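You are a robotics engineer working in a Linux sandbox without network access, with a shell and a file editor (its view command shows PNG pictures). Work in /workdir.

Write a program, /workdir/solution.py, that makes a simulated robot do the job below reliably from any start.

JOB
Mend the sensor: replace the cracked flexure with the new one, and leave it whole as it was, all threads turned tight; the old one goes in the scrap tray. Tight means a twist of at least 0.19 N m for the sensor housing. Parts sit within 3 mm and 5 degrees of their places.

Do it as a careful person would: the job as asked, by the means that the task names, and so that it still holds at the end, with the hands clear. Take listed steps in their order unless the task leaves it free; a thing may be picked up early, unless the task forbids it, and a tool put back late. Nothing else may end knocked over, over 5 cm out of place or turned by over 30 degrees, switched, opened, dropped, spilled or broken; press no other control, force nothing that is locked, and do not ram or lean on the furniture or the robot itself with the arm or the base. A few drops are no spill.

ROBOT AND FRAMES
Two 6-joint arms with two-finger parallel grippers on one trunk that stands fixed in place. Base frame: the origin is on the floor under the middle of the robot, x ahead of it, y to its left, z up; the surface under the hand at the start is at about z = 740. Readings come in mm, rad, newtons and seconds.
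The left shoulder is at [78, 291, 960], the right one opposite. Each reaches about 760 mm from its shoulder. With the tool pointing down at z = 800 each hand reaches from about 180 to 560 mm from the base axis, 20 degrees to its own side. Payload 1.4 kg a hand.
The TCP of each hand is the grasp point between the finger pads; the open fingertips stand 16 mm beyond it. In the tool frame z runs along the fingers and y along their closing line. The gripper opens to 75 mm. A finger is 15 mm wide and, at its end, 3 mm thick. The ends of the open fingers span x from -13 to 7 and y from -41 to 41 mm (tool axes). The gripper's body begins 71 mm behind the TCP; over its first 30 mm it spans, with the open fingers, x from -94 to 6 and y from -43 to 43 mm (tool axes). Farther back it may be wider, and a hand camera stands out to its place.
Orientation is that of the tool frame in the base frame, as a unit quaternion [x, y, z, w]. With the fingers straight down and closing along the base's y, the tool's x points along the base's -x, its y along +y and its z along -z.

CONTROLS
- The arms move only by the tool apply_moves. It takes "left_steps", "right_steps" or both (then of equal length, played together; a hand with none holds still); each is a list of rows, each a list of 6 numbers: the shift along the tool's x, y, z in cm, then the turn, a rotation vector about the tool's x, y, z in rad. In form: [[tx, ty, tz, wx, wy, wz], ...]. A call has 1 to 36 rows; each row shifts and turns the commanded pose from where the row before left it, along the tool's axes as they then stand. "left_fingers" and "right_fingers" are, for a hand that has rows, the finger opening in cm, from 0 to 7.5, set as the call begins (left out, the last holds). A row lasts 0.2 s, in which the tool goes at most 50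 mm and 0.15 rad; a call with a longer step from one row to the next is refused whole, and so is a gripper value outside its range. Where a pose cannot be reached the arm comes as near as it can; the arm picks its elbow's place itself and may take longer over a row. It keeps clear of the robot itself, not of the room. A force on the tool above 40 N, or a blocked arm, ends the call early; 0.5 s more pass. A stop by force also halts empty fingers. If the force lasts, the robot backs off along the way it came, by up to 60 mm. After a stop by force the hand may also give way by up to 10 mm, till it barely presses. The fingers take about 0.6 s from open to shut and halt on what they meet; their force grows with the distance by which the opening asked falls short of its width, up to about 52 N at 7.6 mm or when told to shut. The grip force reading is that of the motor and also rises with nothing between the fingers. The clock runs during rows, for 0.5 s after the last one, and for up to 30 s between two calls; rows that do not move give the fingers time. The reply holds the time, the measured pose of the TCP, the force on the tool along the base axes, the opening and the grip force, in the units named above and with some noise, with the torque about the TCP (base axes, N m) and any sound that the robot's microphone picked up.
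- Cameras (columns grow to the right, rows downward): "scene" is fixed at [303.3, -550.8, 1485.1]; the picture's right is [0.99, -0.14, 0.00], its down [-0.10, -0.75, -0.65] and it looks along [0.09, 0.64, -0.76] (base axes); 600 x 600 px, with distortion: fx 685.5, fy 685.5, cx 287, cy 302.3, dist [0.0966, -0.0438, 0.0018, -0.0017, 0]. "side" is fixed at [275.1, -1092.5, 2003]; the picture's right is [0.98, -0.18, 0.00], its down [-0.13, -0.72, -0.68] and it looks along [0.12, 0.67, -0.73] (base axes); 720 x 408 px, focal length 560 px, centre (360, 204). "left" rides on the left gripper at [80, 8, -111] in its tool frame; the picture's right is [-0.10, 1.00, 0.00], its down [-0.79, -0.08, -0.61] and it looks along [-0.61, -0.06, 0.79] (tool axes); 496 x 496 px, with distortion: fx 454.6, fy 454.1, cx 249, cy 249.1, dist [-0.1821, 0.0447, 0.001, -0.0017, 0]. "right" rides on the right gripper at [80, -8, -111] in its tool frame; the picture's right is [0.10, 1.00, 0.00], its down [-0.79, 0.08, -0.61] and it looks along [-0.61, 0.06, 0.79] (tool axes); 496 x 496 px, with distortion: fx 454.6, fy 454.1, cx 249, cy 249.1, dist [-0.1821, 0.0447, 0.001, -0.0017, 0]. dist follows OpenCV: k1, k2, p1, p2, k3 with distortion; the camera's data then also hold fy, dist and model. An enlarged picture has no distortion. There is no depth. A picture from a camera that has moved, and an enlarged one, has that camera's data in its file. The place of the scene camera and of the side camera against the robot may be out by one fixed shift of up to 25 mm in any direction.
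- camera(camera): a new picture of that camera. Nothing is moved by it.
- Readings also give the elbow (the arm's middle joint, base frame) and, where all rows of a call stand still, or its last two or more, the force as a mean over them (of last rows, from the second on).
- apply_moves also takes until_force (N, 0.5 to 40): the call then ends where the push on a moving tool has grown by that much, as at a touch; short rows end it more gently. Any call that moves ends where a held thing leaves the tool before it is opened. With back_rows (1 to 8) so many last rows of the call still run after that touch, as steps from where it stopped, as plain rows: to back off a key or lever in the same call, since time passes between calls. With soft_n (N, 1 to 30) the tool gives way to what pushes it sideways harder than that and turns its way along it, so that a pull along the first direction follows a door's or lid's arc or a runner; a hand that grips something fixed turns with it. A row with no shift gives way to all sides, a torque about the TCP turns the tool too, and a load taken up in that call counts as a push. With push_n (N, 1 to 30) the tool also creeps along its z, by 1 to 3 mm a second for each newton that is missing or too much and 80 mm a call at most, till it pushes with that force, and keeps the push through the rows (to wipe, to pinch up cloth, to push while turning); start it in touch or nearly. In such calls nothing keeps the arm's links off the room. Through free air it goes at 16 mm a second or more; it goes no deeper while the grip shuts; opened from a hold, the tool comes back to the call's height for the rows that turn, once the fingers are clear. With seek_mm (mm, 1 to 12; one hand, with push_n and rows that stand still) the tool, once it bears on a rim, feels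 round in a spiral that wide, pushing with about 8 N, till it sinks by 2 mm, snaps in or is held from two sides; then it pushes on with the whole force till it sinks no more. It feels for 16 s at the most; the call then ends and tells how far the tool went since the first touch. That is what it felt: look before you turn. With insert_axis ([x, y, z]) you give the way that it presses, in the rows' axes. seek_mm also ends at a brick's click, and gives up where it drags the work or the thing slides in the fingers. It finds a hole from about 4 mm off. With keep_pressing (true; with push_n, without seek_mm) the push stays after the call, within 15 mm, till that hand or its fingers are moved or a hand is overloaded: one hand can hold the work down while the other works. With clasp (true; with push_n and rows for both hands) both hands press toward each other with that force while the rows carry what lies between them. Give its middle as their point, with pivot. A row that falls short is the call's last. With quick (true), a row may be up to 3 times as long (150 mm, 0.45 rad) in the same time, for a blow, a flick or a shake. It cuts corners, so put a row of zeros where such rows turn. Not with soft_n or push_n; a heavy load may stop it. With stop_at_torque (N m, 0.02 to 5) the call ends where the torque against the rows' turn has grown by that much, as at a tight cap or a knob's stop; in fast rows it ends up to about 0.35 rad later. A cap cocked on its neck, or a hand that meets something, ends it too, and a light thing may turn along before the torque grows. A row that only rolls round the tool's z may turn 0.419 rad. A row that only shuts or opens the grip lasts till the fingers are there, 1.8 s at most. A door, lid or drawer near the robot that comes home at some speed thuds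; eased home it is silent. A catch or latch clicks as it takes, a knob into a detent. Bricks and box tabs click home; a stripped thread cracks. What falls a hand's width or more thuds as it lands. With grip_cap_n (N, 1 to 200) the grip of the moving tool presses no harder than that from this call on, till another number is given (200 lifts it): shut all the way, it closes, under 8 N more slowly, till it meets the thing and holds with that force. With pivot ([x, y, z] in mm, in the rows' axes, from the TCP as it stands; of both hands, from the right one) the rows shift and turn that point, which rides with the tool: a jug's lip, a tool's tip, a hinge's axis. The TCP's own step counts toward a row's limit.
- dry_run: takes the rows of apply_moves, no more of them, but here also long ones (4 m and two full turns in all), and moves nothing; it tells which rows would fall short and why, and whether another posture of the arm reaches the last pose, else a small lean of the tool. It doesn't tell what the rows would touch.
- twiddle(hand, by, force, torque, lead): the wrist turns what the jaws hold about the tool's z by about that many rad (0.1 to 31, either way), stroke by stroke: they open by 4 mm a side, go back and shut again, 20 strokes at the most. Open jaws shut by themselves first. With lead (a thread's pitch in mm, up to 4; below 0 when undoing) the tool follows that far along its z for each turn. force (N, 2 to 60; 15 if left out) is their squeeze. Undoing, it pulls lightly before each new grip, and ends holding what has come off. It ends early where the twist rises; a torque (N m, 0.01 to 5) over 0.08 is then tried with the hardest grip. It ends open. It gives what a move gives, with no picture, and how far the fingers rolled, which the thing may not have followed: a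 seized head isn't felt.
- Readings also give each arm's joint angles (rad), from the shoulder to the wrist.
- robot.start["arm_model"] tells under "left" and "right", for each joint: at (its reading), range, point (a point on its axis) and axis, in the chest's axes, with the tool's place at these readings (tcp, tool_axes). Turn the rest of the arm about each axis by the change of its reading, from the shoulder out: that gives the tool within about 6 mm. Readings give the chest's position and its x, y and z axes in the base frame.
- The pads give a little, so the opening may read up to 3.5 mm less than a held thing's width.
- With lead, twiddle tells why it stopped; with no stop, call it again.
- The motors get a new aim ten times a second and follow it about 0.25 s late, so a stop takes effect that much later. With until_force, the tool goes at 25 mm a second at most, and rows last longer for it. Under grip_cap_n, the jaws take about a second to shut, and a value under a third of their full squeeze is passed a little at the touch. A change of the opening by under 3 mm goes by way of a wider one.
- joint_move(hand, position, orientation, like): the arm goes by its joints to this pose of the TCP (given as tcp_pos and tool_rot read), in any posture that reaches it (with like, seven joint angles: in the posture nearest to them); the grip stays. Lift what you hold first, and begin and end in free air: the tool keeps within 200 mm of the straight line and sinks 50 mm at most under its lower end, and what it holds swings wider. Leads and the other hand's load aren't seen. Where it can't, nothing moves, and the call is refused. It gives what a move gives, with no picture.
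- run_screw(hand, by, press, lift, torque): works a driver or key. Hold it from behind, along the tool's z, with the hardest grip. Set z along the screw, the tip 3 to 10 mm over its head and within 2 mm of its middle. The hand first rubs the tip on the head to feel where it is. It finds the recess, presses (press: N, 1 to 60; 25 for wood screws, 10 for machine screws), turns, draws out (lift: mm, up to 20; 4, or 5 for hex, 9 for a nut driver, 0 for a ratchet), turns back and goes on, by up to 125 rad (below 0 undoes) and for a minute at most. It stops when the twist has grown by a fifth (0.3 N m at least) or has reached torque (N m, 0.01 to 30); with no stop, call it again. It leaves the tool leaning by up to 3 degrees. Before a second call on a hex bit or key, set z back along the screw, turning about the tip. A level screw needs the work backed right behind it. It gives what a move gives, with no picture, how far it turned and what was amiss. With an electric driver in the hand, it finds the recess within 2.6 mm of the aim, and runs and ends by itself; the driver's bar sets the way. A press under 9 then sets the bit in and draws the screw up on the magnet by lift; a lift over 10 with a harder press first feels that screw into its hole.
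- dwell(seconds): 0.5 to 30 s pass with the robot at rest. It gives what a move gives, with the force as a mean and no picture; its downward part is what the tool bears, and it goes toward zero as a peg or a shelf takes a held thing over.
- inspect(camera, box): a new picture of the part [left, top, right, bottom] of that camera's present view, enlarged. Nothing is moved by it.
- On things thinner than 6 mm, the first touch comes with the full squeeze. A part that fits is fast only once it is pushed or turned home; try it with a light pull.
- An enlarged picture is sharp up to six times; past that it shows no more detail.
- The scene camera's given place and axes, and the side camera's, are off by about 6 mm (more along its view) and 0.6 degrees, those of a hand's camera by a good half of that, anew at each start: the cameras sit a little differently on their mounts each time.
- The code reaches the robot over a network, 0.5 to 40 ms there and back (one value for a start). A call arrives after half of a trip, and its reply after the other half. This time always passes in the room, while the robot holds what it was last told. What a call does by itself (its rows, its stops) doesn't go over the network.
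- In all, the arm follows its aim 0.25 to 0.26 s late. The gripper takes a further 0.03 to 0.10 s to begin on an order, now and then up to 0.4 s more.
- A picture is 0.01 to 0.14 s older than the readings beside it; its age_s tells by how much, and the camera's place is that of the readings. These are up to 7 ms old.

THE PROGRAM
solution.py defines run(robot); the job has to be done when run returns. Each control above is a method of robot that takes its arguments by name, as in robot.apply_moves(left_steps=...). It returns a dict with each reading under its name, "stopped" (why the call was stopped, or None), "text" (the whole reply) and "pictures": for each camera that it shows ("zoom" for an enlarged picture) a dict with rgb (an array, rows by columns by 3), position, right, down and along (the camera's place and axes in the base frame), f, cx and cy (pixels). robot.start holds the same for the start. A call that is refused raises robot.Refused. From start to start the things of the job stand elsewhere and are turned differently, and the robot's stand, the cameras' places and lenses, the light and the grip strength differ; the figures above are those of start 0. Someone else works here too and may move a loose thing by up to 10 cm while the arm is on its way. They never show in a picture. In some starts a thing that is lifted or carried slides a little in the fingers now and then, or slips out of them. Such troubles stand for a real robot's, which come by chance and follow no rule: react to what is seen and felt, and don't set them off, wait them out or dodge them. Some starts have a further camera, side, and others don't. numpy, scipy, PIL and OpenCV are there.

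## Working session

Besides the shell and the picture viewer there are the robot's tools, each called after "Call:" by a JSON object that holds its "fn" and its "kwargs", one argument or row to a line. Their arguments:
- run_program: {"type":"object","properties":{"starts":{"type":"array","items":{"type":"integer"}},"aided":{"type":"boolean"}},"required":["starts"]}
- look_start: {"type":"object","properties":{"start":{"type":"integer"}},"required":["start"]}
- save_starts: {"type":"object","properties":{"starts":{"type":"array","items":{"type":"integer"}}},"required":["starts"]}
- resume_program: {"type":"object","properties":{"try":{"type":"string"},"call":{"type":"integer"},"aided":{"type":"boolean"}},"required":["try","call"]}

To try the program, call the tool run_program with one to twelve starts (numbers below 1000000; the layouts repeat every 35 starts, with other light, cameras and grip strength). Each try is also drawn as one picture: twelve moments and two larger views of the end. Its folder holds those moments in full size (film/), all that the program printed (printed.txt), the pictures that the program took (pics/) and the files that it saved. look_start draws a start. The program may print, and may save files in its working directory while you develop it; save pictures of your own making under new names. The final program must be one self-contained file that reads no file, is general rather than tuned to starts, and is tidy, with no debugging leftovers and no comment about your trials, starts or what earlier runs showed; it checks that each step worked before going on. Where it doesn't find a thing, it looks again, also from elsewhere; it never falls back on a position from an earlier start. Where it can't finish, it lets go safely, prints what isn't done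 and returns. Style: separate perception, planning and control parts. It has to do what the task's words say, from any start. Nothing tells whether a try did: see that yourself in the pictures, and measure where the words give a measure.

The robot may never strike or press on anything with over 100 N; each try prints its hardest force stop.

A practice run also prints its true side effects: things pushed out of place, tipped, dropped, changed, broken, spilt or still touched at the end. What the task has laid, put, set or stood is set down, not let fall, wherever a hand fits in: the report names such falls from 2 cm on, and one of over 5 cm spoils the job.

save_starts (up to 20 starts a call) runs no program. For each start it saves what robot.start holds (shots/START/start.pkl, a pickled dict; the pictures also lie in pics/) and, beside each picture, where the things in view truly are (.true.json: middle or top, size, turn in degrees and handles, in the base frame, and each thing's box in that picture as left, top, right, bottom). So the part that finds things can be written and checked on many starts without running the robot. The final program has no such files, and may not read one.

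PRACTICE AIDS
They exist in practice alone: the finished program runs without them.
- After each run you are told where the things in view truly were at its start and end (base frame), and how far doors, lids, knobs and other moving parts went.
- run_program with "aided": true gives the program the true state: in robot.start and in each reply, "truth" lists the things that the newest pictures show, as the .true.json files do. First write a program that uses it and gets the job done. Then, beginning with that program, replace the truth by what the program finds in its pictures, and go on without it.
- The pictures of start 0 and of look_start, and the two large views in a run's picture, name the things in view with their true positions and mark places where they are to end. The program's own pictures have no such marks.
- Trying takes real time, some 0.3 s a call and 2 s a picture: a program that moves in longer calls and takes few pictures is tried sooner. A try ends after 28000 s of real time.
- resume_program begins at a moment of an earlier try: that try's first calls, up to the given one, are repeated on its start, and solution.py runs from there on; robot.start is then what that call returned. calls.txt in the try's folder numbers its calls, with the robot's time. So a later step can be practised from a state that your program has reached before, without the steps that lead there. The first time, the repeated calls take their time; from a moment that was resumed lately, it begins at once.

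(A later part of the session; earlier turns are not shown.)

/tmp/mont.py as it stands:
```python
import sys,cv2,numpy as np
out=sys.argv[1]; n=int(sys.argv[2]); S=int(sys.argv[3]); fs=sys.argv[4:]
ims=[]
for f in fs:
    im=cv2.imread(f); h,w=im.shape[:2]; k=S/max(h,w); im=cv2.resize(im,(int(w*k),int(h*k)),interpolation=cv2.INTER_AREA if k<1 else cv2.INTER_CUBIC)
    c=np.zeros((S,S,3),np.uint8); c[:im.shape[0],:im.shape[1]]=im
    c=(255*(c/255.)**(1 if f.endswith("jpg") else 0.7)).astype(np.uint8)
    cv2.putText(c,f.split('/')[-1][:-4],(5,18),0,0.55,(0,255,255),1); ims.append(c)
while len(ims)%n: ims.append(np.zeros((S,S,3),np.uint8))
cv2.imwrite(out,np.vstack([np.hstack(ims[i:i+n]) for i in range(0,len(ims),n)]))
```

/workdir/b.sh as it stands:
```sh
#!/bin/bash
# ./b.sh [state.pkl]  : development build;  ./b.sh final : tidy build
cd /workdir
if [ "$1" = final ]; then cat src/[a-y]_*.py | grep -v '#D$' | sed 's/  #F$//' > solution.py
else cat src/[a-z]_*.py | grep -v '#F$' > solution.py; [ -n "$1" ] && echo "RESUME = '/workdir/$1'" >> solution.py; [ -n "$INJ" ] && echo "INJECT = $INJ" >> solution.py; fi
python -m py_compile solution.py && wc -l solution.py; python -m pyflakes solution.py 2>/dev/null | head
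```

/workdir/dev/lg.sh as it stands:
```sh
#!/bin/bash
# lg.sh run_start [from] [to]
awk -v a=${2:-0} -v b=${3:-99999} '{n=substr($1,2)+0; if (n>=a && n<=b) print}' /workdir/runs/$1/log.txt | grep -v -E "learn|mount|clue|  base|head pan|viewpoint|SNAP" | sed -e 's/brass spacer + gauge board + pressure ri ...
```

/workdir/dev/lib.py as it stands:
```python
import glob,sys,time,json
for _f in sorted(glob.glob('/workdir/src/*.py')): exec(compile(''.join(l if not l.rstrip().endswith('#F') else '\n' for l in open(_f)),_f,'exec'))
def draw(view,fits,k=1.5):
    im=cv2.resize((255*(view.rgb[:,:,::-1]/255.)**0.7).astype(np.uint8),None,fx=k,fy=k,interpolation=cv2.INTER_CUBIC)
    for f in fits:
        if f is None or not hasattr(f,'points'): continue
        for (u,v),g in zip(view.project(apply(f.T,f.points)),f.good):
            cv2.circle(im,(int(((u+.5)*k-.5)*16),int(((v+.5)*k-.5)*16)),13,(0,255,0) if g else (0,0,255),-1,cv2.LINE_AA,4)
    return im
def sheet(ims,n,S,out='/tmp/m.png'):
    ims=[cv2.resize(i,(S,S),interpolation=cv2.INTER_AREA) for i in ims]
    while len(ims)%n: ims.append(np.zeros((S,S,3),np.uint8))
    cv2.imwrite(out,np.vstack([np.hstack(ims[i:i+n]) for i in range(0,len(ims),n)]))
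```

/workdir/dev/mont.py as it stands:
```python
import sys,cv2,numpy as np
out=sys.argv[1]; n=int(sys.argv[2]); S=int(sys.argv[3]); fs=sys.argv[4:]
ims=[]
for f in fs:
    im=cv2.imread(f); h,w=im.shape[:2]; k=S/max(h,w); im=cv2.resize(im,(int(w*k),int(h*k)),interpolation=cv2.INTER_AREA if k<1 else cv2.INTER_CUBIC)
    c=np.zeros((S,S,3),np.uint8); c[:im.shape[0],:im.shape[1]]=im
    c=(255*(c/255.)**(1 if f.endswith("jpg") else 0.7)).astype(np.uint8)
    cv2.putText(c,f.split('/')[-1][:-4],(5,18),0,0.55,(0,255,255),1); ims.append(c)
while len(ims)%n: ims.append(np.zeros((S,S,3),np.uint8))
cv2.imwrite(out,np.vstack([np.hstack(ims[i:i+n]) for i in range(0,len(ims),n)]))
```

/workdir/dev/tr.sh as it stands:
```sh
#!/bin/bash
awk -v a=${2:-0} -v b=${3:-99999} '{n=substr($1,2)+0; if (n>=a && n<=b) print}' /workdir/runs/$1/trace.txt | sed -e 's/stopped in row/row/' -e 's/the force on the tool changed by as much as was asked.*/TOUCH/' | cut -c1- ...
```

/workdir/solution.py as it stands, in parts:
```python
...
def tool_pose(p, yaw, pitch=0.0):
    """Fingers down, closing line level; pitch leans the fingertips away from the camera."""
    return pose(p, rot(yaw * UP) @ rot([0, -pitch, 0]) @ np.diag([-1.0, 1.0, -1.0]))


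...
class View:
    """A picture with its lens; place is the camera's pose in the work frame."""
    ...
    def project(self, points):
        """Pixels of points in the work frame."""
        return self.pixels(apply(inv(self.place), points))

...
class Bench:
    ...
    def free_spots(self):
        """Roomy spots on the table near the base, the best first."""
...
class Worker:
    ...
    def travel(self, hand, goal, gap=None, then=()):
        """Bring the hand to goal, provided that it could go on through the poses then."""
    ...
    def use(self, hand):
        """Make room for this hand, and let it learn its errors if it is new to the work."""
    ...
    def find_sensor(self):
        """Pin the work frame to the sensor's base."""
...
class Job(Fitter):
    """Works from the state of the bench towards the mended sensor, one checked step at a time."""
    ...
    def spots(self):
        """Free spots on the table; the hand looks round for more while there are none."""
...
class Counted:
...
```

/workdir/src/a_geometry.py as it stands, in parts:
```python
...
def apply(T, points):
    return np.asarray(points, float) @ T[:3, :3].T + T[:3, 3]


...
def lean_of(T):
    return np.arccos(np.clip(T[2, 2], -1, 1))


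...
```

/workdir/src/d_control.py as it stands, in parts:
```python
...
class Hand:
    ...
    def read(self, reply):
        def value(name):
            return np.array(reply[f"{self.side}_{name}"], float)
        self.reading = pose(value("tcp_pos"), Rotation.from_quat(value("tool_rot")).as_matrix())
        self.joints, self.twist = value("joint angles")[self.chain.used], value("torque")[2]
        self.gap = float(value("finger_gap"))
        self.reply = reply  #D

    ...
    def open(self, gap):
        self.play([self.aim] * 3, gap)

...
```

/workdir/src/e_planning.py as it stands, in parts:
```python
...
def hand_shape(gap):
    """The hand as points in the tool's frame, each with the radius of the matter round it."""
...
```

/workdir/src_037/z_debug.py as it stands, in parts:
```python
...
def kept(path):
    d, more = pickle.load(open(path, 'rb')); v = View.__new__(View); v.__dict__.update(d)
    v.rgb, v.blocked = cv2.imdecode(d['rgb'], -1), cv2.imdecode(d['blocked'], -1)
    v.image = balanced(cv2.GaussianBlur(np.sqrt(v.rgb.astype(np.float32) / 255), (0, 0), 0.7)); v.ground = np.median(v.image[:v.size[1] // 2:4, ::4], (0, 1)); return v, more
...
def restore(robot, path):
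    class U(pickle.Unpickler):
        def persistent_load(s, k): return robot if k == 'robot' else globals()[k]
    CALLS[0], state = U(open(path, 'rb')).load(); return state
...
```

```bash
cd /workdir; W=150 dev/lg.sh 039_start126 105 300 | grep -v -E "at grasp|100.00" | sed -E "s/=== STEP \['OLD'\] .*\(housing, \(\[[^]]*\]\)\)/STEP/" | head -90
```

```text
[111] hold STACK 0.71 129 [-0.35 -0.1 -0.05 -0.14 -1.7 -0.35]
[111] === STEP ['OLD'] [('NEW', ([260.3, 57.7, 740.2])), ('stylus', ([363.6, -77.5, 747.8])), ('housing', ([293.8, 194.7, 740.3]))] ['STACK', None]
[111] site STACK 3.35 ('table', ([474.46, 171.46, 740. ]), (1.9198621771937623))
[113] !!! TROUBLE the left hand was stopped: stopped in row 16 (left hand): the held thing left the tool; the commanded pose is now the measured one 
[118] === STEP ['OLD'] [('NEW', ([260.3, 57.7, 740.2])), ('stylus', ([363.6, -77.5, 747.8])), ('housing', ([293.8, 194.7, 740.3])), ('C', None), ('G',
[124] observe C 0.85 163 [-3.64 3.42 2.02 -0.54 -0. 0.2 ] 
[127] observe G 0.97 61 [-0.23 -0.16 -1.1 0.06 0.84 0.21] 
[130] observe S 0.73 124 [ 1.98 -2.88 -0.53 1.08 1.77 0.32] 
[130] === STEP ['OLD'] [('NEW', ([260.3, 57.7, 740.2])), ('stylus', ([363.6, -77.5, 747.8])), ('housing', ([293.8, 194.7, 740.3])), ('C', ([484.6, 140
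[130] grasp C 3.80 left 20.05
[133] observe C 0.84 92 [ 2.07 -1.54 -0.62 0.96 -0.65 -0.41] 
[135] observe C 0.75 88 [ 0.43 1.76 0.18 0.16 -0.29 0.03] 
[137] observe C 0.78 98 [ 0. 0.22 0.33 0. -0.04 0.74] 
[143] hold C 0.81 130 [-0.64 -0.06 -1.83 0.03 0.37 -0.67]
[143] === STEP ['OLD'] [('NEW', ([260.3, 57.7, 740.2])), ('stylus', ([363.6, -77.5, 747.8])), ('housing', ([293.8, 194.7, 740.3])), ('G', ([481.8, 122
[143] site C 3.51 ('table', ([334.46, 396.46, 740. ]), (0.3490658503988659))
[146] hold C 0.81 130 [ 0.09 -0.04 -0.09 0.08 0.23 -0.03]
[148] lowered 2.37 [-0.83 -1.34 2.37 0.14 -0.04 -0.27]
[151] observe C 0.80 154 [ 0.62 0.18 0.38 0.43 -0.62 0.42] 
[151] === STEP ['OLD'] [('NEW', ([260.3, 57.7, 740.2])), ('stylus', ([363.6, -77.5, 747.8])), ('housing', ([293.8, 194.7, 740.3])), ('G', ([481.8, 122
[160] grasp S 4.38 left 31.51
[163] observe S 0.87 163 [-0.57 0.09 0.38 0.04 0.81 0.32] 
[165] observe S 0.74 136 [-0.3 0.09 0.11 -0.19 0.52 -0.25] 
[167] observe S 0.74 134 [-0.02 -0.32 -0.36 -0.14 0.11 0.22] 
[173] hold S 0.73 119 [-0.4 0.17 -1.3 -0.16 -1.4 0.05]
[173] === STEP ['OLD'] [('NEW', ([260.3, 57.7, 740.2])), ('stylus', ([363.6, -77.5, 747.8])), ('housing', ([293.8, 194.7, 740.3])), ('G', ([481.8, 122
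[173] site S 3.21 ('table', ([474.46, -63.54, 740. ]), (0.3490658503988659))
[176] hold S 0.72 117 [-0.06 -0.15 0.34 0.48 -0.36 0.25]
[178] lowered 2.25 [ 2.2 -3.28 2.25 -0.53 -0.54 -0.22]
[181] observe S 0.82 158 [-0.11 -2.6 -0.14 -0.04 -0.38 -0.13] 
[181] === STEP ['OLD'] [('NEW', ([260.3, 57.7, 740.2])), ('stylus', ([363.6, -77.5, 747.8])), ('housing', ([293.8, 194.7, 740.3])), ('G', ([481.8, 122
[193] grasp G 17.73 left 34.38
[196] observe G 0.82 135 [ 0.06 2.19 4.26 -0.99 -0.39 0.07] 
[198] observe G 0.84 133 [ 0.58 -0.84 0.62 1.43 0.16 -1.09] 
[200] !!! TROUBLE the fingers met something on the way to the G 
[200] === STEP ['OLD'] [('NEW', ([260.3, 57.7, 740.2])), ('stylus', ([363.6, -77.5, 747.8])), ('housing', ([293.8, 194.7, 740.3])), ('G', ([482.4, 124
[212] grasp G 19.89 right 38.96
[230] observe G 0.85 143 [-3.51 0.45 -3.65 -1.34 0.74 0.14] 
[232] !!! TROUBLE the fingers met something on the way to the G 
[232] === STEP ['OLD'] [('NEW', ([260.3, 57.7, 740.2])), ('stylus', ([363.6, -77.5, 747.8])), ('housing', ([293.8, 194.7, 740.3])), ('G', ([478.9, 124
[232] grasp G 24.99 left -45.84
[238] observe G 0.81 142 [ 0.71 -2.81 0.92 -0.26 1.67 1.98] 
[240] observe G 0.80 139 [ 0.3 0.16 0.36 0.03 -0.04 -1.16] 
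[242] observe G 0.80 138 [-0.05 0.43 0.19 0.04 0.01 1.11] 
[247] hold G 0.90 130 [-0.9 -0.1 -0.52 -0.14 -0.11 0.19]
[247] === STEP ['OLD'] [('NEW', ([260.3, 57.7, 740.2])), ('stylus', ([363.6, -77.5, 747.8])), ('housing', ([293.8, 194.7, 740.3])), ('C', ([334.3, 395
[247] site G 25.53 ('table', ([479.46, 47.46, 765.15]), (3.6651914291880923))
[250] hold G 0.83 120 [-0.76 -0.14 1.16 -0.12 0.01 -0.08]
[252] lowered -2.47 [ 0.54 -0.43 -2.47 -0.56 -0.09 0.19]
[255] observe G 0.77 135 [-2.3 -0.06 3.46 1.07 -6.24 0.15] 
[255] === STEP ['OLD'] [('NEW', ([260.3, 57.7, 740.2])), ('stylus', ([363.6, -77.5, 747.8])), ('housing', ([293.8, 194.7, 740.3])), ('C', ([334.3, 395
[255] grasp G 11.87 right -38.91
[260] observe G 0.73 153 [-1.63 2.45 -1.88 -0.59 0.29 0.75] 
[262] observe G 0.76 152 [ 0.06 -0.82 0.2 -1.13 -0.13 -0.5 ] 
[264] observe G 0.78 141 [ 0.54 -0.91 0.51 0.79 -0.03 -1.06] 
[270] hold G 0.75 123 [ 0.18 -0.01 -0.37 0.63 -0.57 -0.06]
[270] === STEP ['OLD'] [('NEW', ([260.3, 57.7, 740.2])), ('stylus', ([363.6, -77.5, 747.8])), ('housing', ([293.8, 194.7, 740.3])), ('C', ([334.3, 395
[270] site G 17.69 ('table', ([479.46, 56.46, 740. ]), (2.443460952792061))
[274] hold G 0.66 118 [-0.1 0.11 0.55 -0.95 -0.64 1.18]
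[278] lowered 13.17 [ 1.5 0.36 13.17 -0.18 0. -0.51]
[279] !!! TROUBLE the G does not go down into its place 
[282] hold G 0.67 120 [ 0.06 0.02 -0.15 -0.31 -0.05 0.29]
[282] === STEP ['OLD'] [('NEW', ([260.3, 57.7, 740.2])), ('stylus', ([363.6, -77.5, 747.8])), ('housing', ([293.8, 194.7, 740.3])), ('C', ([334.3, 395
[282] site G 11.54 ('table', ([ 449.46, -143.54, 740. ]), (1.9198621771937623))
[285] hold G 0.71 128 [-0.02 -0.01 0.13 0.24 -0.12 -0.4 ]
[289] lowered 23.09 [ 3.2 -2.37 23.09 0.47 0.25 -1.22]
[290] !!! TROUBLE the G does not go down into its place 
[293] hold G 0.70 126 [-0. 0.01 -0.01 -0.08 -0. -0.1 ]
[293] === STEP ['OLD'] [('NEW', ([260.3, 57.7, 740.2])), ('stylus', ([363.6, -77.5, 747.8])), ('housing', ([293.8, 194.7, 740.3])), ('C', ([334.3, 395
[293] site G 18.14 ('table', ([ 559.46, -128.54, 740. ]), (5.934119456780721))
[297] hold G 0.66 118 [ 0.13 -0. -0.5 -0.13 -0.38 -0.31]
```

View /workdir/runs/039_start126/film.png

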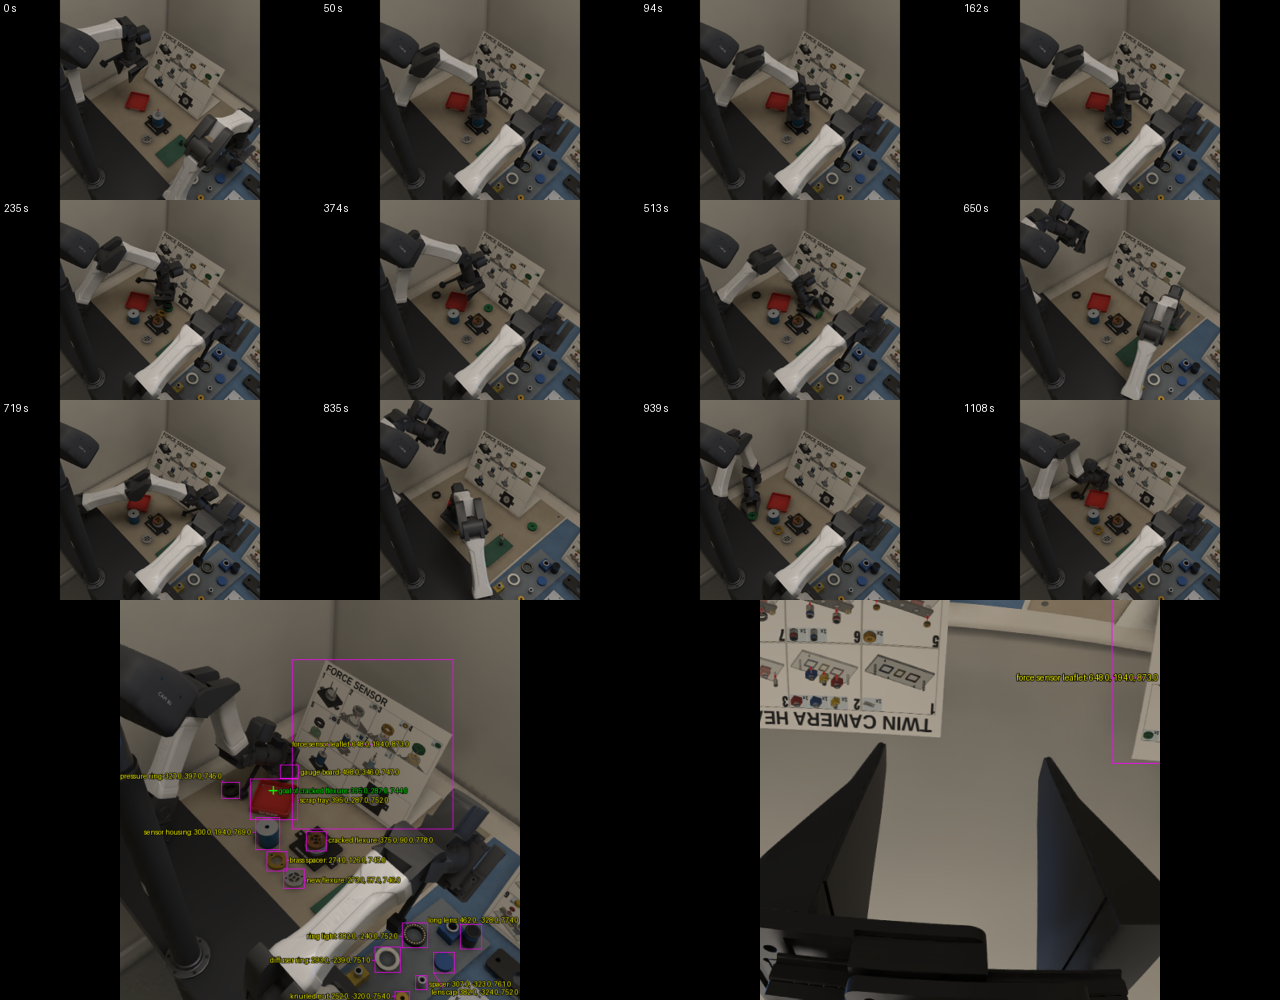

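```bash
cd /workdir; W=130 dev/lg.sh 039_start126 297 530 | grep -v -E "at grasp|100.00|hold|STEP|observe" | head -60; dev/tr.sh 039_start126 270 302 | cut -c1-175
```

```text
[301] lowered 14.33 [-1.11 3.94 14.33 -1.33 1.07 1.49]
[302] !!! TROUBLE the G does not go down into its place 
[307] lowered 18.53 [ 0.75 2.03 18.53 -1.18 0.7 1.5 ]
[317] grasp G 69.80 left -45.84
[332] site G 52.24 ('table', ([262.46, 341.66, 765.15]), (5.585053606381854))
[332] !!! TROUBLE the left hand has no way to where it should go 
[335] site G 57.29 ('table', ([259.46, 342.46, 765.15]), (5.585053606381854))
[335] !!! TROUBLE the left hand has no way to where it should go 
[338] !!! TROUBLE there is no room for the G 
[341] !!! TROUBLE there is no room for the G 
[344] !!! TROUBLE there is no room for the G 
[349] lowered 10.87 [-0.43 0.53 10.87 0.13 0.22 0.01]
[360] grasp S 6.89 right 20.05
[371] site S 6.15 ('table', ([264.46, 126.46, 740. ]), (3.141592653589793))
[378] lowered 3.32 [-0.77 -1.46 3.32 -0.51 0.14 0.28]
[381] grasp G 23.03 right 34.38
[395] site G 7.26 ('table', ([484.46, 195.46, 765.15]), (1.5707963267948966))
[401] lowered 2.00 [ 2.92 2.84 2. 1.03 -0.47 0.14]
[404] grasp G 10.70 left -38.64
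[419] site G 5.90 ('table', ([239.46, 381.46, 740. ]), (1.7453292519943295))
[426] lowered 8.39 [-2.3 0.25 8.39 -0.42 1.46 0.5 ]
[427] !!! TROUBLE the G does not go down into its place 
[430] site G 13.92 ('table', ([219.46, 281.46, 740. ]), (2.443460952792061))
[437] lowered 11.63 [-0.63 -1.27 11.63 -0.39 0.29 0.22]
[438] !!! TROUBLE the G does not go down into its place 
[441] site G 1.40 ('table', ([469.46, 412.46, 765.15]), (1.5707963267948966))
[446] lowered 1.32 [ 0.85 1.92 1.32 1.2 -0.21 0.5 ]
[473] grasp G 5.73 left 51.68
[482] !!! TROUBLE the left hand was stopped: it fell short 
[482] grasp G 4.96 left 51.80
[486] !!! TROUBLE the left hand was stopped: it fell short 
[486] grasp G 5.18 left 51.88
[496] !!! TROUBLE the left hand was stopped: it fell short 
[496] grasp G 4.98 left 51.76
[503] !!! TROUBLE the fingers met something on the way to the G 
[503] grasp G 9.93 left 51.67
[516] site G 3.53 ('table', ([474.46, -58.54, 740. ]), (3.316125578789226))
[520] TEXT left hand out of reach, approached as far as the arm can: row 30 (row 30: the arm can't take that pose from this postur
[520] !!! TROUBLE the left hand was stopped: it fell short 
[520] site G 6.09 ('table', ([484.46, 341.46, 740. ]), (1.0471975511965976))
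[524] END
[272 550s] r n=36  p=[485.9  32.7 848.3] lag=[ 1.2 -1.   3.2 -0.  -0.6 -0.1] yaw=-76 F=[-6.2, -2.2, 1.6] T=[0.01, 0.03, 0.04] gap=48.8  
[273 551s] r n=5  p=[485.8  32.1 786.2] lag=[ 1.1 -1.5  2.2 -0.2 -0.2 -0.2] yaw=-77 F=[-7.2, -2.6, 1.8] T=[-0.04, 0.01, -0.01] gap=48.8  
[275 553s] r n=4  p=[483.6  44.9 774.5] lag=[ 2.3 -1.1  4.1 -0.3 -0.4 -0.5] yaw=-75 F=[-7.7, -4.0, 3.7] T=[-0.13, -0.14, -0.14] gap=48.8  
[276 554s] r n=9 l_force=8 p=[483.1  44.6 772.3] lag=[ 1.9 -1.6 25.9 -0.3 -0.2 -0.4] yaw=-75 F=[-9.3, -3.1, 3.0] T=[-0.05, -0.08, 0.01] gap=48.8 row 3 (right hand): TOUCH
[277 556s] r n=17 l_force=10 p=[483.3  44.7 772. ] lag=[ 2.1 -1.5 25.6 -0.3 -0.4 -0.5] yaw=-75 F=[-2.6, -1.5, 3.2] T=[-0.26, -0.08, -0.01] gap=48.8 row 4 (right hand): TOUCH
[278 558s] r n=17 l_force=13 p=[483.9  44.8 771.6] lag=[ 2.7 -1.3 25.2 -0.4 -0.2 -0.7] yaw=-75 F=[-5.0, -2.0, 1.8] T=[-0.01, 0.04, -0.03] gap=48.8 row 6 (right hand): TOUCH
[279 559s] r n=3  p=[483.   45.3 774.5] lag=[ 1.6 -0.7 -2.8 -0.2 -0.  -0.4] yaw=-75 F=[9.2, 2.0, -3.5] T=[-0.08, -0.04, 0.01] gap=48.8  
[281 560s] r n=3  p=[482.2  44.9 774.1] lag=[ 0.8 -1.1 -3.2 -0.2  0.1 -0.5] yaw=-75 F=[6.5, 2.5, -2.7] T=[-0.01, 0.05, 0.01] gap=48.8  
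[284 570s] r n=35  p=[ 444.  -161.8  786.9] lag=[ 0.6  4.8  3.   1.9 -1.   0.6] yaw=-104 F=[3.6, 3.0, 0.0] T=[-0.19, -0.06, 0.0] gap=48.8  
[286 571s] r n=3  p=[ 447.7 -157.4  778.9] lag=[ 2.5  2.8  8.4  1.9 -0.5 -0.4] yaw=-106 F=[-0.7, -2.5, 16.4] T=[-2.13, 0.69, -0.01] gap=48.8  
[287 572s] r n=9 l_force=8 p=[ 448.7 -157.6  781.1] lag=[ 3.5  2.4 34.6  2.4 -0.6 -0.6] yaw=-106 F=[-1.1, -0.5, 4.9] T=[-0.49, 0.09, -0.12] gap=48.8 row 2 (right hand): TOUCH
[288 574s] r n=17 l_force=10 p=[ 449.1 -158.   781.4] lag=[ 4.   2.1 34.9  2.3 -0.6 -0.5] yaw=-106 F=[2.6, -0.8, 3.2] T=[-0.73, 0.1, -0.08] gap=48.8 row 4 (right hand): TOUCH
[289 575s] r n=17 l_force=13 p=[ 449.2 -157.9  781.5] lag=[ 4.1  2.2 35.   2.4 -0.7 -0.6] yaw=-106 F=[1.9, -1.1, 3.2] T=[-0.46, 0.14, -0.03] gap=48.8 row 6 (right hand): TOUCH
[290 576s] r n=2  p=[ 449.  -158.2  780.9] lag=[ 3.8  2.  13.5  2.4 -0.7 -0.6] yaw=-106 F=[0.5, -0.4, 7.4] T=[-0.97, 0.27, -0.07] gap=48.8  
[292 578s] r n=3  p=[ 449.1 -158.2  780.9] lag=[ 3.9  2.  13.5  2.3 -0.8 -0.7] yaw=-106 F=[1.5, -0.4, 6.8] T=[-1.01, 0.28, -0.07] gap=48.8  
[295 586s] r n=36  p=[ 479.7 -170.   868.6] lag=[-1.8  0.8 -5.7  0.3  0.3 -0.1] yaw=105 F=[-7.3, -6.5, -0.4] T=[0.07, -0.09, -0.04] gap=48.8  
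[296 594s] r n=34  p=[ 543.1 -107.8  778. ] lag=[-2.9  0.8 -6.1  0.1  0.6  0.3] yaw=125 F=[-4.6, -4.2, 1.2] T=[0.04, 0.04, -0.05] gap=48.8  
[298 596s] r n=4  p=[ 550.7 -115.4  770.2] lag=[-4.8  3.6  0.4 -0.4  1.4  1.2] yaw=126 F=[-6.9, -2.3, 9.8] T=[0.62, 0.8, -0.09] gap=48.8  
[299 597s] r n=9 l_force=8 p=[ 551.1 -114.7  771.3] lag=[-4.4  4.2 25.6 -1.   1.9  1.8] yaw=126 F=[5.1, 5.9, 2.9] T=[0.36, 0.56, -0.06] gap=48.8 row 4 (right hand): TOUCH
[300 598s] r n=17 l_force=10 p=[ 551.2 -114.6  771.6] lag=[-4.3  4.3 25.9 -1.1  2.   1.8] yaw=126 F=[-2.8, -0.9, 2.2] T=[0.12, 0.08, -0.05] gap=48.8 row 2 (right hand): TOUCH
[301 601s] r n=17 l_force=13 p=[ 551.4 -114.4  772.2] lag=[-4.1  4.4 26.4 -1.3  1.6  1.8] yaw=126 F=[-1.3, 0.1, 2.1] T=[0.08, 0.13, -0.02] gap=48.8 row 10 (right hand): TOUCH
[302 602s] r n=3  p=[ 551.4 -116.   774.3] lag=[-4.2  3.  -1.2 -1.   1.8  1.6] yaw=126 F=[-0.3, -0.3, -1.5] T=[-0.06, -0.05, 0.03] gap=48.8  
```

```bash
cd /workdir; ls runs/039_start126/dbg | awk -F_ '$1>=195 && $1<=305' | grep -E "held|recover|observe|lost" | tr '\n' ' '; cd runs/039_start126/dbg; python /workdir/dev/mont.py /tmp/m.png 3 480 $(ls 0198_*observe* 0255_*observe* 0274_*held* 0280_*recover* 0291_*recover* 030[0-9]_*recover* | head -6)
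```

```text
0196_100_observe.jpg 0198_102_observe.jpg 0230_112_observe.jpg 0238_114_observe.jpg 0240_116_observe.jpg 0242_118_observe.jpg 0247_119_held.jpg 0250_121_held.jpg 0255_124_observe.jpg 0260_126_observe.jpg 0262_128_observe.jpg 0264_130_observe.jpg 0270_131_held.jpg 0274_133_held.jpg 0280_135_recover.jpg 0282_136_held.jpg 0285_138_held.jpg 0291_140_recover.jpg 0293_141_held.jpg 0297_143_held.jpg 0303_145_recover.jpg 
```

View /tmp/m.png

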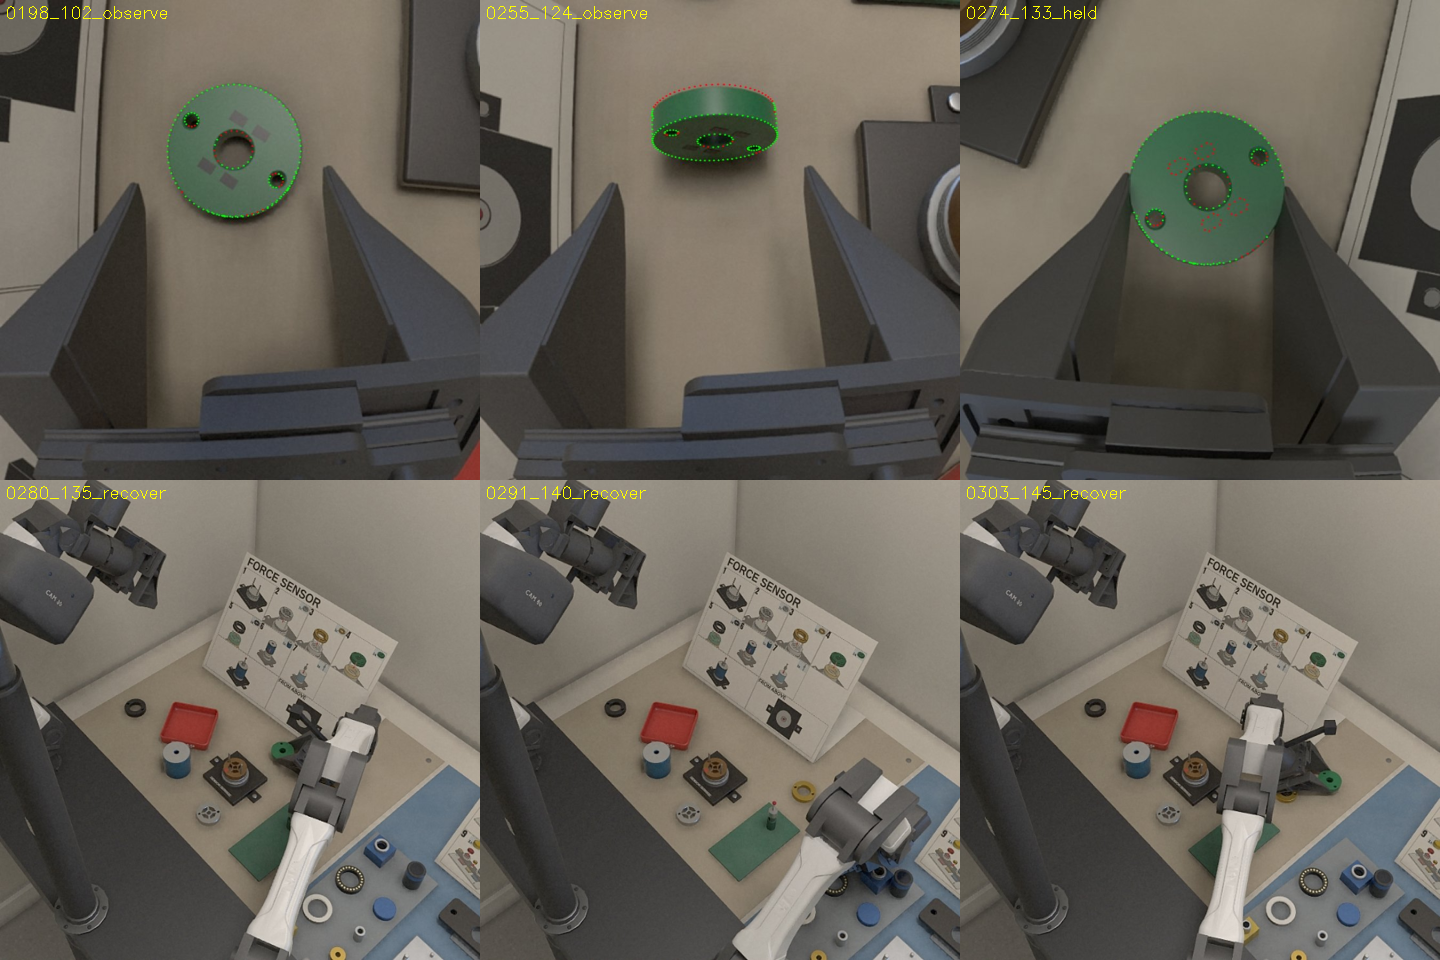

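```bash
cd /workdir; cat > /tmp/d.py <<'EOF'
exec(open('/workdir/dev/lib.py').read())
os.chdir('/tmp')
for n in ('0274','0285','0297'):
    v,m=kept(f'/workdir/runs/039_start126/views/{n}_sight.pkl'); T=m['tool']; H=T@m['held']
    print(n,'pitch',np.degrees(np.arcsin(-T[2,0])), 'tcp',T[:3,3],'part',H[:3,3],np.degrees(lean_of(H)))
    sh=hand_shape(49); p=apply(T,sh[:,:3]); low=p[:,2]-sh[:,3]-T[2,3]; k=np.argsort(low)[:40:6]; print(np.c_[sh[k],low[k]].round(0).tolist())
job=restore(None,'/workdir/runs/039_start126/states/270.pkl')
print([(p.name,p.T[:3,3].round(0)) for p in job.bench.piles], job.bench.base[:3,3], job.bench.spares[:3,3])
EOF
python /tmp/d.py; grep -E "^\[(12[0-9]|13[0-9]) " runs/039_start126/log.txt | grep -i gauge | cut -c1-160; cd runs/039_start126/dbg; ls 012[4-9]* | tr '\n' ' '; python /workdir/dev/mont.py /tmp/m.png 2 600 $(ls 0127_*observe*) $(ls 0124_*observe*)
```

```text
0274 pitch -39.353187852584824 tcp [485.76  32.15 786.2 ] part [483.18  43.68 768.06] 0.232396820036098
[[-4.0, -24.0, 18.0, 0.0, -16.0], [-16.0, -24.0, 3.0, 0.0, -12.0], [-27.0, -24.0, -10.0, 0.0, -10.0], [-37.0, -24.0, -22.0, 0.0, -7.0], [6.0, 29.0, 10.0, 0.0, -4.0], [-80.0, 55.0, -82.0, 15.0, -2.0], [6.0, -24.0, 3.0, 0.0, 1.0]]
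0285 pitch -42.30286196894494 tcp [ 444.04 -161.81  786.87] part [ 447.57 -149.32  769.05] 2.147122121144582
[[-4.0, -24.0, 18.0, 0.0, -16.0], [-16.0, -24.0, 3.0, 0.0, -13.0], [6.0, -28.0, 18.0, 0.0, -9.0], [-37.0, 24.0, -22.0, 0.0, -8.0], [-80.0, 55.0, -82.0, 15.0, -7.0], [6.0, -24.0, 10.0, 0.0, -4.0], [-14.0, 28.0, -10.0, 0.0, -1.0]]
0297 pitch -39.92981300899083 tcp [ 543.08 -107.79  777.97] part [ 549.91 -118.01  759.51] 0.6023873988444658
[[-4.0, -24.0, 18.0, 0.0, -16.0], [-16.0, -24.0, 3.0, 0.0, -13.0], [6.0, -24.0, 18.0, 0.0, -10.0], [-8.0, 27.0, 3.0, 0.0, -7.0], [6.0, -24.0, 10.0, 0.0, -4.0], [-80.0, 55.0, -82.0, 15.0, -3.0], [6.0, -30.0, 3.0, 0.0, 1.0]]
[('new flexure', array([260.,  58., 740.])), ('stylus', array([364., -77., 748.])), ('housing', array([294., 195., 740.])), ('pressure ring', array([334., 395., 743.])), ('brass spacer', array([477., -70., 742.]))] [364.46  86.46 740.  ] [316.21 -75.36 741.95]
[121 238s 493]   clue gauge board 0.54 [481.98 122.84 749.33]
[124 254s 524]   clue gauge board 0.51 [478.32 126.72 739.16]
[127 263s 533]   clue gauge board 0.84 [481.39 123.56 737.74]
[127 263s 538]   observe gauge board 0.97 61 [-0.23 -0.16 -1.1   0.06  0.84  0.21] 
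[130 271s 553] === STEP ['cracked flexure'] [('new flexure', ([260.3,  57.7, 740.2])), ('stylus', ([363.6, -77.5, 747.8])), ('housing', ([293.8, 194.7, 740.3]))
0124_056_nobase.jpg 0124_057_clue.jpg 0124_058_clue.jpg 0124_059_clue.jpg 0124_060_observe.jpg 0127_061_base.jpg 0127_062_clue.jpg 0127_063_clue.jpg 0127_064_observe.jpg 
```

View /tmp/m.png

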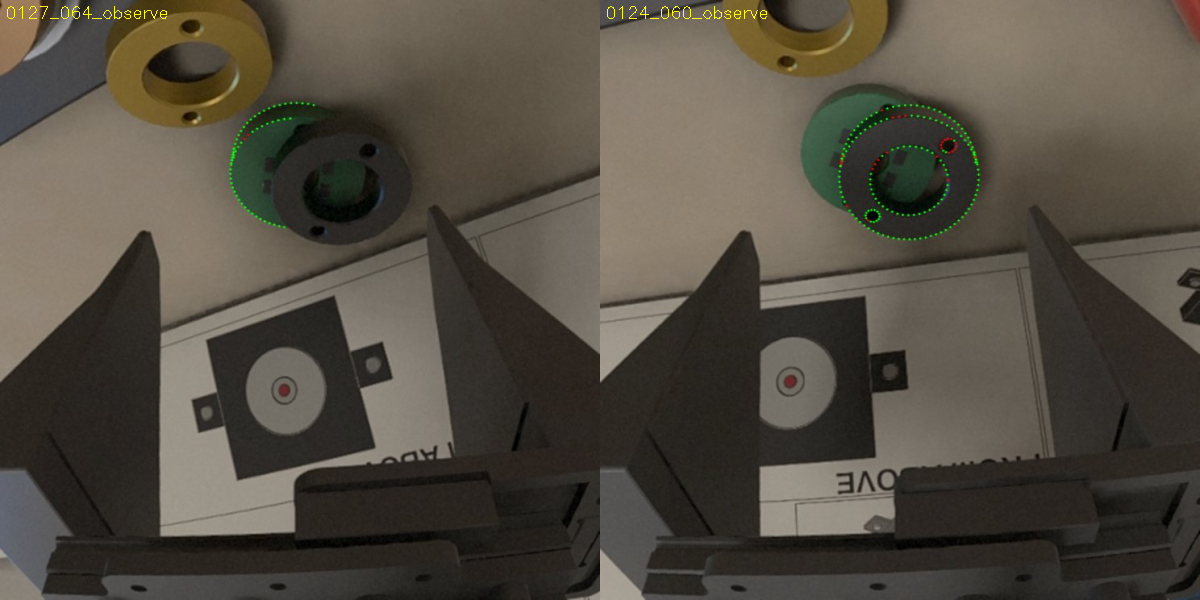

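```bash
cd /workdir; dev/tr.sh 039_start126 420 438 | cut -c1-160;  dev/tr.sh 039_start126 474 504 | cut -c1-190; dev/tr.sh 039_start126 517 524 | cut -c1-330; grep -E "^\[(196|198|200|230|232) " runs/039_start126/trace.txt | cut -c1-160; dev/tr.sh 039_start126 199 199;  dev/tr.sh 039_start126 231 231
```

```text
[421 920s] l n=27  p=[254.7 381.7 783.4] lag=[-3.3 -3.3 -1.6 -0.4 -0.7 -0. ] yaw=11 F=[-3.0, 0.5, 1.6] T=[-0.03, -0.02, -0.02] gap=48.8  
[423 921s] l n=4  p=[246.  383.5 769.4] lag=[-4.9 -3.2  0.3 -0.4 -0.2  0.1] yaw=13 F=[-1.3, -1.0, 3.6] T=[0.02, -0.28, -0.07] gap=48.8  
[424 923s] l n=9 l_force=8 p=[244.3 383.1 765.4] lag=[-6.4 -3.7 20.2 -0.9  0.2  0.4] yaw=13 F=[3.4, -0.4, 0.0] T=[0.03, -0.25, -0.03] gap=48.8 row 5 (left hand)
[425 924s] l n=15 l_force=10 p=[245.3 383.6 764.6] lag=[-5.5 -3.1 19.4 -0.9  0.3  0.5] yaw=13 F=[2.9, 0.5, 0.2] T=[0.08, -0.16, -0.07] gap=48.8 row 5 (left hand
[426 926s] l n=14 l_force=13 p=[245.2 383.6 765.6] lag=[-5.6 -3.1 20.4 -0.9  0.8  0.5] yaw=13 F=[3.3, 0.4, -1.1] T=[0.05, -0.18, -0.05] gap=48.8 row 7 (left han
[427 928s] l n=4  p=[246.8 383.8 773.3] lag=[-4.  -2.8 -3.  -0.3 -0.4  0.4] yaw=13 F=[2.8, 0.4, -3.1] T=[-0.04, -0.07, 0.0] gap=48.8  
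[429 929s] l n=3  p=[246.8 383.8 773.4] lag=[-4.  -2.8 -2.9 -0.3 -0.4  0.4] yaw=13 F=[1.3, 0.8, -2.7] T=[-0.03, -0.13, 0.01] gap=48.8  
[432 932s] l n=11  p=[225.  296.1 781.1] lag=[-5.9 -1.6 -0.9  0.1  0.2 -0.3] yaw=54 F=[2.0, 0.7, -3.0] T=[0.0, 0.03, -0.07] gap=48.8  
[434 934s] l n=4  p=[224.1 288.2 767.1] lag=[-6.1 -1.7 -0.4  0.1  0.1 -0.5] yaw=55 F=[0.1, 0.4, 1.6] T=[0.02, 0.02, -0.08] gap=48.8  
[435 935s] l n=9 l_force=8 p=[224.6 287.9 766.6] lag=[-5.5 -2.  22.9 -0.1  0.4 -0.2] yaw=55 F=[0.3, 0.9, 4.7] T=[0.4, -0.29, 0.04] gap=48.8 row 3 (left hand): T
[436 936s] l n=17 l_force=10 p=[224.4 287.5 767.1] lag=[-5.7 -2.4 23.4 -0.3  0.4 -0.2] yaw=55 F=[-0.1, 0.5, 0.6] T=[0.09, 0.01, -0.02] gap=48.8 row 4 (left hand
[437 938s] l n=17 l_force=13 p=[223.7 287.  767.2] lag=[-6.4 -2.9 23.5 -0.3  0.4 -0. ] yaw=55 F=[0.7, 0.4, 0.5] T=[0.15, -0.12, 0.03] gap=48.8 row 5 (left hand)
[438 939s] l n=3  p=[226.  287.9 773. ] lag=[-4.2 -2.  -2.   0.  -0.3  0.3] yaw=55 F=[-0.7, -0.6, -0.4] T=[0.04, -0.04, -0.02] gap=48.8  
[475 1034s] l n=26 fingers=6.2 p=[472.4 355.8 828.8] lag=[ 0.2  1.3  1.5 -0.7 -0.6  0.4] yaw=-89 F=[0.2, 0.0, 1.2] T=[-0.03, 0.05, 0.03] gap=61.8  
[477 1036s] l n=5 l_force=12 p=[468.3 377.5 797.9] lag=[-0.5  0.6  1.4 -0.7 -0.7  0.4] yaw=-90 F=[0.3, -0.9, 2.5] T=[-0.08, 0.0, 0.04] gap=61.8  
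[479 1038s] l n=7 l_force=12 p=[468.4 396.9 781.1] lag=[-0.7 -0.5  5.9 -0.   0.7 -0.4] yaw=-90 F=[0.5, -3.1, 10.1] T=[-1.08, 0.28, 0.19] gap=61.8  
[481 1039s] l n=2  p=[467.7 399.9 780. ] lag=[-2.6  1.  11.7  0.7  2.6 -1.5] yaw=-90 F=[1.3, -5.1, 17.5] T=[-1.85, 0.53, 0.25] gap=61.8  
[482 1040s] l n=2  p=[467.5 400.4 779.1] lag=[-4.6  3.  16.5  1.6  4.5 -2.5] yaw=-90 F=[1.3, -5.2, 24.1] T=[-2.48, 0.78, 0.21] gap=61.8  
[484 1043s] l n=8 fingers=6.2 p=[473.4 354.2 815.8] lag=[  3.5  -0.2 -12.9  -1.6  -4.9   2.3] yaw=-87 F=[1.0, 0.1, 1.3] T=[0.02, 0.02, 0.01] gap=61.8  
[486 1046s] l n=6 l_force=12 p=[469.6 376.2 781.8] lag=[  3.9  -2.8 -15.   -2.   -5.    2.7] yaw=-90 F=[-0.6, -0.5, 1.5] T=[-0.07, -0.01, 0.03] gap=61.8  
[488 1049s] l n=7 fingers=6.2 p=[470.4 353.8 830.7] lag=[ 1.4  1.5  1.1  0.3  0.1 -0.5] yaw=-90 F=[-4.4, 1.3, 1.7] T=[-0.03, -0.04, -0.03] gap=61.8  
[490 1052s] l n=6 l_force=12 p=[468.2 377.2 796.6] lag=[ 1.   0.   0.2  0.1 -0.1  0. ] yaw=-89 F=[0.7, -0.9, 1.7] T=[-0.07, 0.0, 0.06] gap=61.8  
[492 1054s] l n=7 l_force=12 p=[468.4 397.8 779.4] lag=[ 0.7 -0.3  4.4  0.3  0.8 -0.4] yaw=-90 F=[1.1, -3.4, 9.3] T=[-0.91, 0.23, 0.19] gap=61.8  
[494 1055s] l n=2  p=[468.2 398.8 778.8] lag=[-0.4  0.3  8.5  0.8  1.7 -0.8] yaw=-90 F=[-3.2, -3.5, 13.7] T=[-1.24, 0.33, 0.14] gap=61.8  
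[495 1056s] l n=2  p=[468.2 399.2 778.4] lag=[-1.6  1.3 12.2  1.4  2.4 -1.4] yaw=-90 F=[2.8, -5.7, 19.1] T=[-1.95, 0.59, 0.38] gap=61.8  
[496 1057s] l n=2  p=[468.5 398.9 777.3] lag=[-2.4  2.  14.8  1.8  3.5 -2.1] yaw=-90 F=[-0.3, -4.5, 21.9] T=[-2.11, 0.65, 0.22] gap=61.8  
[498 1060s] l n=8 fingers=6.2 p=[471.9 356.4 816.8] lag=[  2.1   2.2 -12.3  -1.1  -3.6   1.7] yaw=-88 F=[-3.0, 0.7, 1.1] T=[0.0, -0.02, -0.03] gap=61.8  
[500 1063s] l n=5 l_force=12 p=[468.6 376.1 783.1] lag=[  2.1  -0.7 -13.7  -2.1  -3.7   2.3] yaw=-89 F=[-0.5, -0.2, 1.2] T=[-0.03, 0.05, 0.02] gap=61.8  
[502 1064s] l n=8 l_force=12 p=[469.7 381.  777.5] lag=[  3.6 -17.7   1.7  -2.5  -3.2   2.1] yaw=-90 F=[0.2, -0.1, 2.4] T=[-0.39, 0.0, 0.02] gap=61.8 row 4 (left hand): TOUCH
[503 1066s] l n=3  p=[468.9 363.  783. ] lag=[  1.7  -6.3 -10.1  -1.5  -3.2   1.8] yaw=-90 F=[4.6, -1.0, -3.6] T=[-0.04, -0.01, -0.03] gap=61.8  
[518 1085s] l n=18  p=[472.3 -28.5 784. ] lag=[ 2.8  1.3  3.9  0.3 -0.3  0.2] yaw=-80 F=[-2.8, 2.3, 1.2] T=[0.07, -0.02, -0.01] gap=48.8  
[520 1092s] l n=36  p=[470.6 -38.2 779.1] lag=[-4.6 14.9  5.9  0.9  0.4 49. ] yaw=-120 F=[-2.6, 1.3, 1.7] T=[0.05, 0.04, 0.12] gap=48.8  left hand out of reach, approached as far as the arm can: row 30 (row 30: the arm can't take 
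[522 1100s] l n=36  p=[482.2 -16.7 831.8] lag=[-0.1  0.4 -3.3 -0.9 -0.3 -1. ] yaw=-102 F=[9.4, -2.0, -2.1] T=[-0.01, 0.02, -0.06] gap=48.8  
[523 1105s] l n=21  p=[472.3 341.3 774.1] lag=[ 4.4 -0.1 -7.  -0.9 -0.3 -1.3] yaw=-1 F=[0.1, -0.5, 2.9] T=[0.02, 0.04, -0.02] gap=48.8  
[524 1108s] l n=11 l_force=8 p=[487.7 342.6 755.9] lag=[15.4  2.   1.9 -0.2 -3.  -0.5] yaw=-1 F=[-3.9, -1.6, 5.9] T=[0.07, 0.0, 0.11] gap=48.8  
[200 385s] l n=3  p=[483.2 147.8 792.8] lag=[ 1.7 -1.1 -1.9  0.2  0.2  0.5] yaw=97 F=[2.0, -0.1, -3.3] T=[0.07, -0.06, 0.02] gap=62.2  
[232 449s] r n=3  p=[491.9  62.2 820.7] lag=[-3.  -0.4  0.1 -0.3  0.1 -0.1] yaw=-75 F=[11.4, 3.8, -1.6] T=[-0.02, 0.01, -0.05] gap=62.2  
[199 383s] l n=7 l_force=12 p=[482.9 139.3 778.4] lag=[ 0.5 11.8 16.9 -1.6  0.5  1.3] yaw=97 F=[3.0, 0.1, 1.9] T=[0.22, 0.14, 0.01] gap=62.2 row 5 (left hand): TOUCH
[231 448s] r n=8 l_force=12 p=[487.4  78.4 805. ] lag=[ -0.9 -19.9  25.9   1.   -0.7   0.7] yaw=-75 F=[10.2, 3.7, -1.9] T=[0.0, 0.03, 0.01] gap=62.2 row 2 (right hand): TOUCH
```

```bash
cd /workdir; ./b.sh; cat >> solution.py <<'EOF'

def run(robot):
    robot = Counted(robot); job = Job(robot); job.find_sensor()
    hand = job.hands[0]; job.use(hand); job.spots()
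    print('base', job.bench.base[:3,3], [s.T[:2,3].round() for s in job.bench.free_spots()])
    for k,(yaw,pitch) in enumerate(((0.0,0.0),(0.0,0.5),(3.0-3.14,-0.5))):
        job.travel(hand, hand.trunk @ tool_pose([380,40,960], yaw, pitch), 50)
        r = robot.camera(camera='scene'); v = View(r['pictures']['scene']); uv = v.project(hand.reading[:3,3] - 80*hand.reading[:3,2])
        z = robot.inspect(camera='scene', box=[int(uv[0]-130),int(uv[1]-130),int(uv[0]+130),int(uv[1]+130)])
        pickle.dump((z['pictures'], hand.reading, hand.pose, hand.trunk, hand.gap), open(f'shape{k}.pkl','wb'))
EOF
cp solution.py /tmp/test_shape.py
```

```text
2505 solution.py
```

Call:
{"fn": "run_program", "kwargs": {
  "starts": [0]
}}

```text
start 0: the program crashed; ended at 33 s after 19 calls; force stops 0; side effects: none; picture: runs/040_start0/film.png
truly, at the start (base frame, mm): new flexure middle [312.0, -195.0, 746.0], turned 34.0 degrees; stylus middle [375.0, 40.0, 821.0], turned -90.0 degrees; sensor housing middle [375.0, 40.0, 793.0], turned -90.0 degrees; scrap tray top [381.0, 227.0, 744.0], turned -113.0 degrees; green spares board middle [335.0, -125.0, 758.0], turned -90.0 degrees; scrap tray middle [381.0, 227.0, 752.0], turned -113.0 degrees; pattern projector middle [210.0, -275.0, 771.0], turned -90.0 degrees; diffuser ring middle [292.0, -282.0, 751.0], turned -90.0 degrees; ring light middle [380.0, -282.0, 752.0], turned -90.0 degrees; marker ball middle [200.0, -340.0, 761.0], turned -90.0 degrees; grey projector board middle [340.0, -320.0, 748.0], turned -90.0 degrees; knurled nut middle [255.0, -365.0, 754.0], turned -90.0 degrees; spacer middle [310.0, -365.0, 761.0], turned -90.0 degrees; camera middle [465.0, -282.0, 766.0], turned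 -90.0 degrees; lens cap middle [385.0, -362.0, 752.0], turned -90.0 degrees; long lens middle [465.0, -360.0, 774.0], turned -90.0 degrees
truly, at the end (base frame, mm): new flexure middle [312.0, -195.0, 746.0], turned 34.0 degrees; stylus middle [375.0, 40.0, 821.0], turned -90.0 degrees; sensor housing middle [375.0, 40.0, 793.0], turned -90.0 degrees; scrap tray top [381.0, 227.0, 744.0], turned -113.0 degrees; green spares board middle [335.0, -125.0, 758.0], turned -90.0 degrees; scrap tray middle [381.0, 227.0, 752.0], turned -113.0 degrees; force sensor leaflet middle [676.0, -4.0, 873.0], turned -81.0 degrees; spacer middle [310.0, -365.0, 761.0], turned -90.0 degrees; diffuser ring middle [292.0, -282.0, 751.0], turned -90.0 degrees; ring light middle [380.0, -282.0, 752.0], turned -90.0 degrees; pattern projector middle [210.0, -275.0, 771.0], turned -90.0 degrees; camera middle [465.0, -282.0, 766.0], turned -90.0 degrees; long lens middle [465.0, -360.0, 774.0], turned -90.0 degrees; lens cap middle [385.0, -362.0, 752.0], turned -90.0 degrees; knurled nut middle [255.0, -365.0, 754.0], turned -90.0 degrees; grey projector board middle [340.0, -320.0, 748.0], turned -90.0 degrees
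base [377.97  29.39 740.  ] [array([263.,   9.]), array([488., 124.]), array([268.,  54.]), array([493., -61.]), array([278., -41.]), array([ 503., -116.]), array([498.,  74.]), array([278.,  99.]), array([508.,  24.]), array([ 523., -166.]), array([323., 129.]), array([493., 169.]), array([463., 324.]), array([538., -71.])]
Traceback (most recent call last):
  File "solution.py", line 2512, in run
    job.travel(hand, hand.trunk @ tool_pose([380,40,960], yaw, pitch), 50)
    ~~~~~~~~~~^^^^^^^^^^^^^^^^^^^^^^^^^^^^^^^^^^^^^^^^^^^^^^^^^^^^^^^^^^^^
  File "solution.py", line 1673, in travel
    raise NoWay(f"the {hand.side} hand has no way to where it should go")
<run_path>.NoWay: the left hand has no way to where it should go
```

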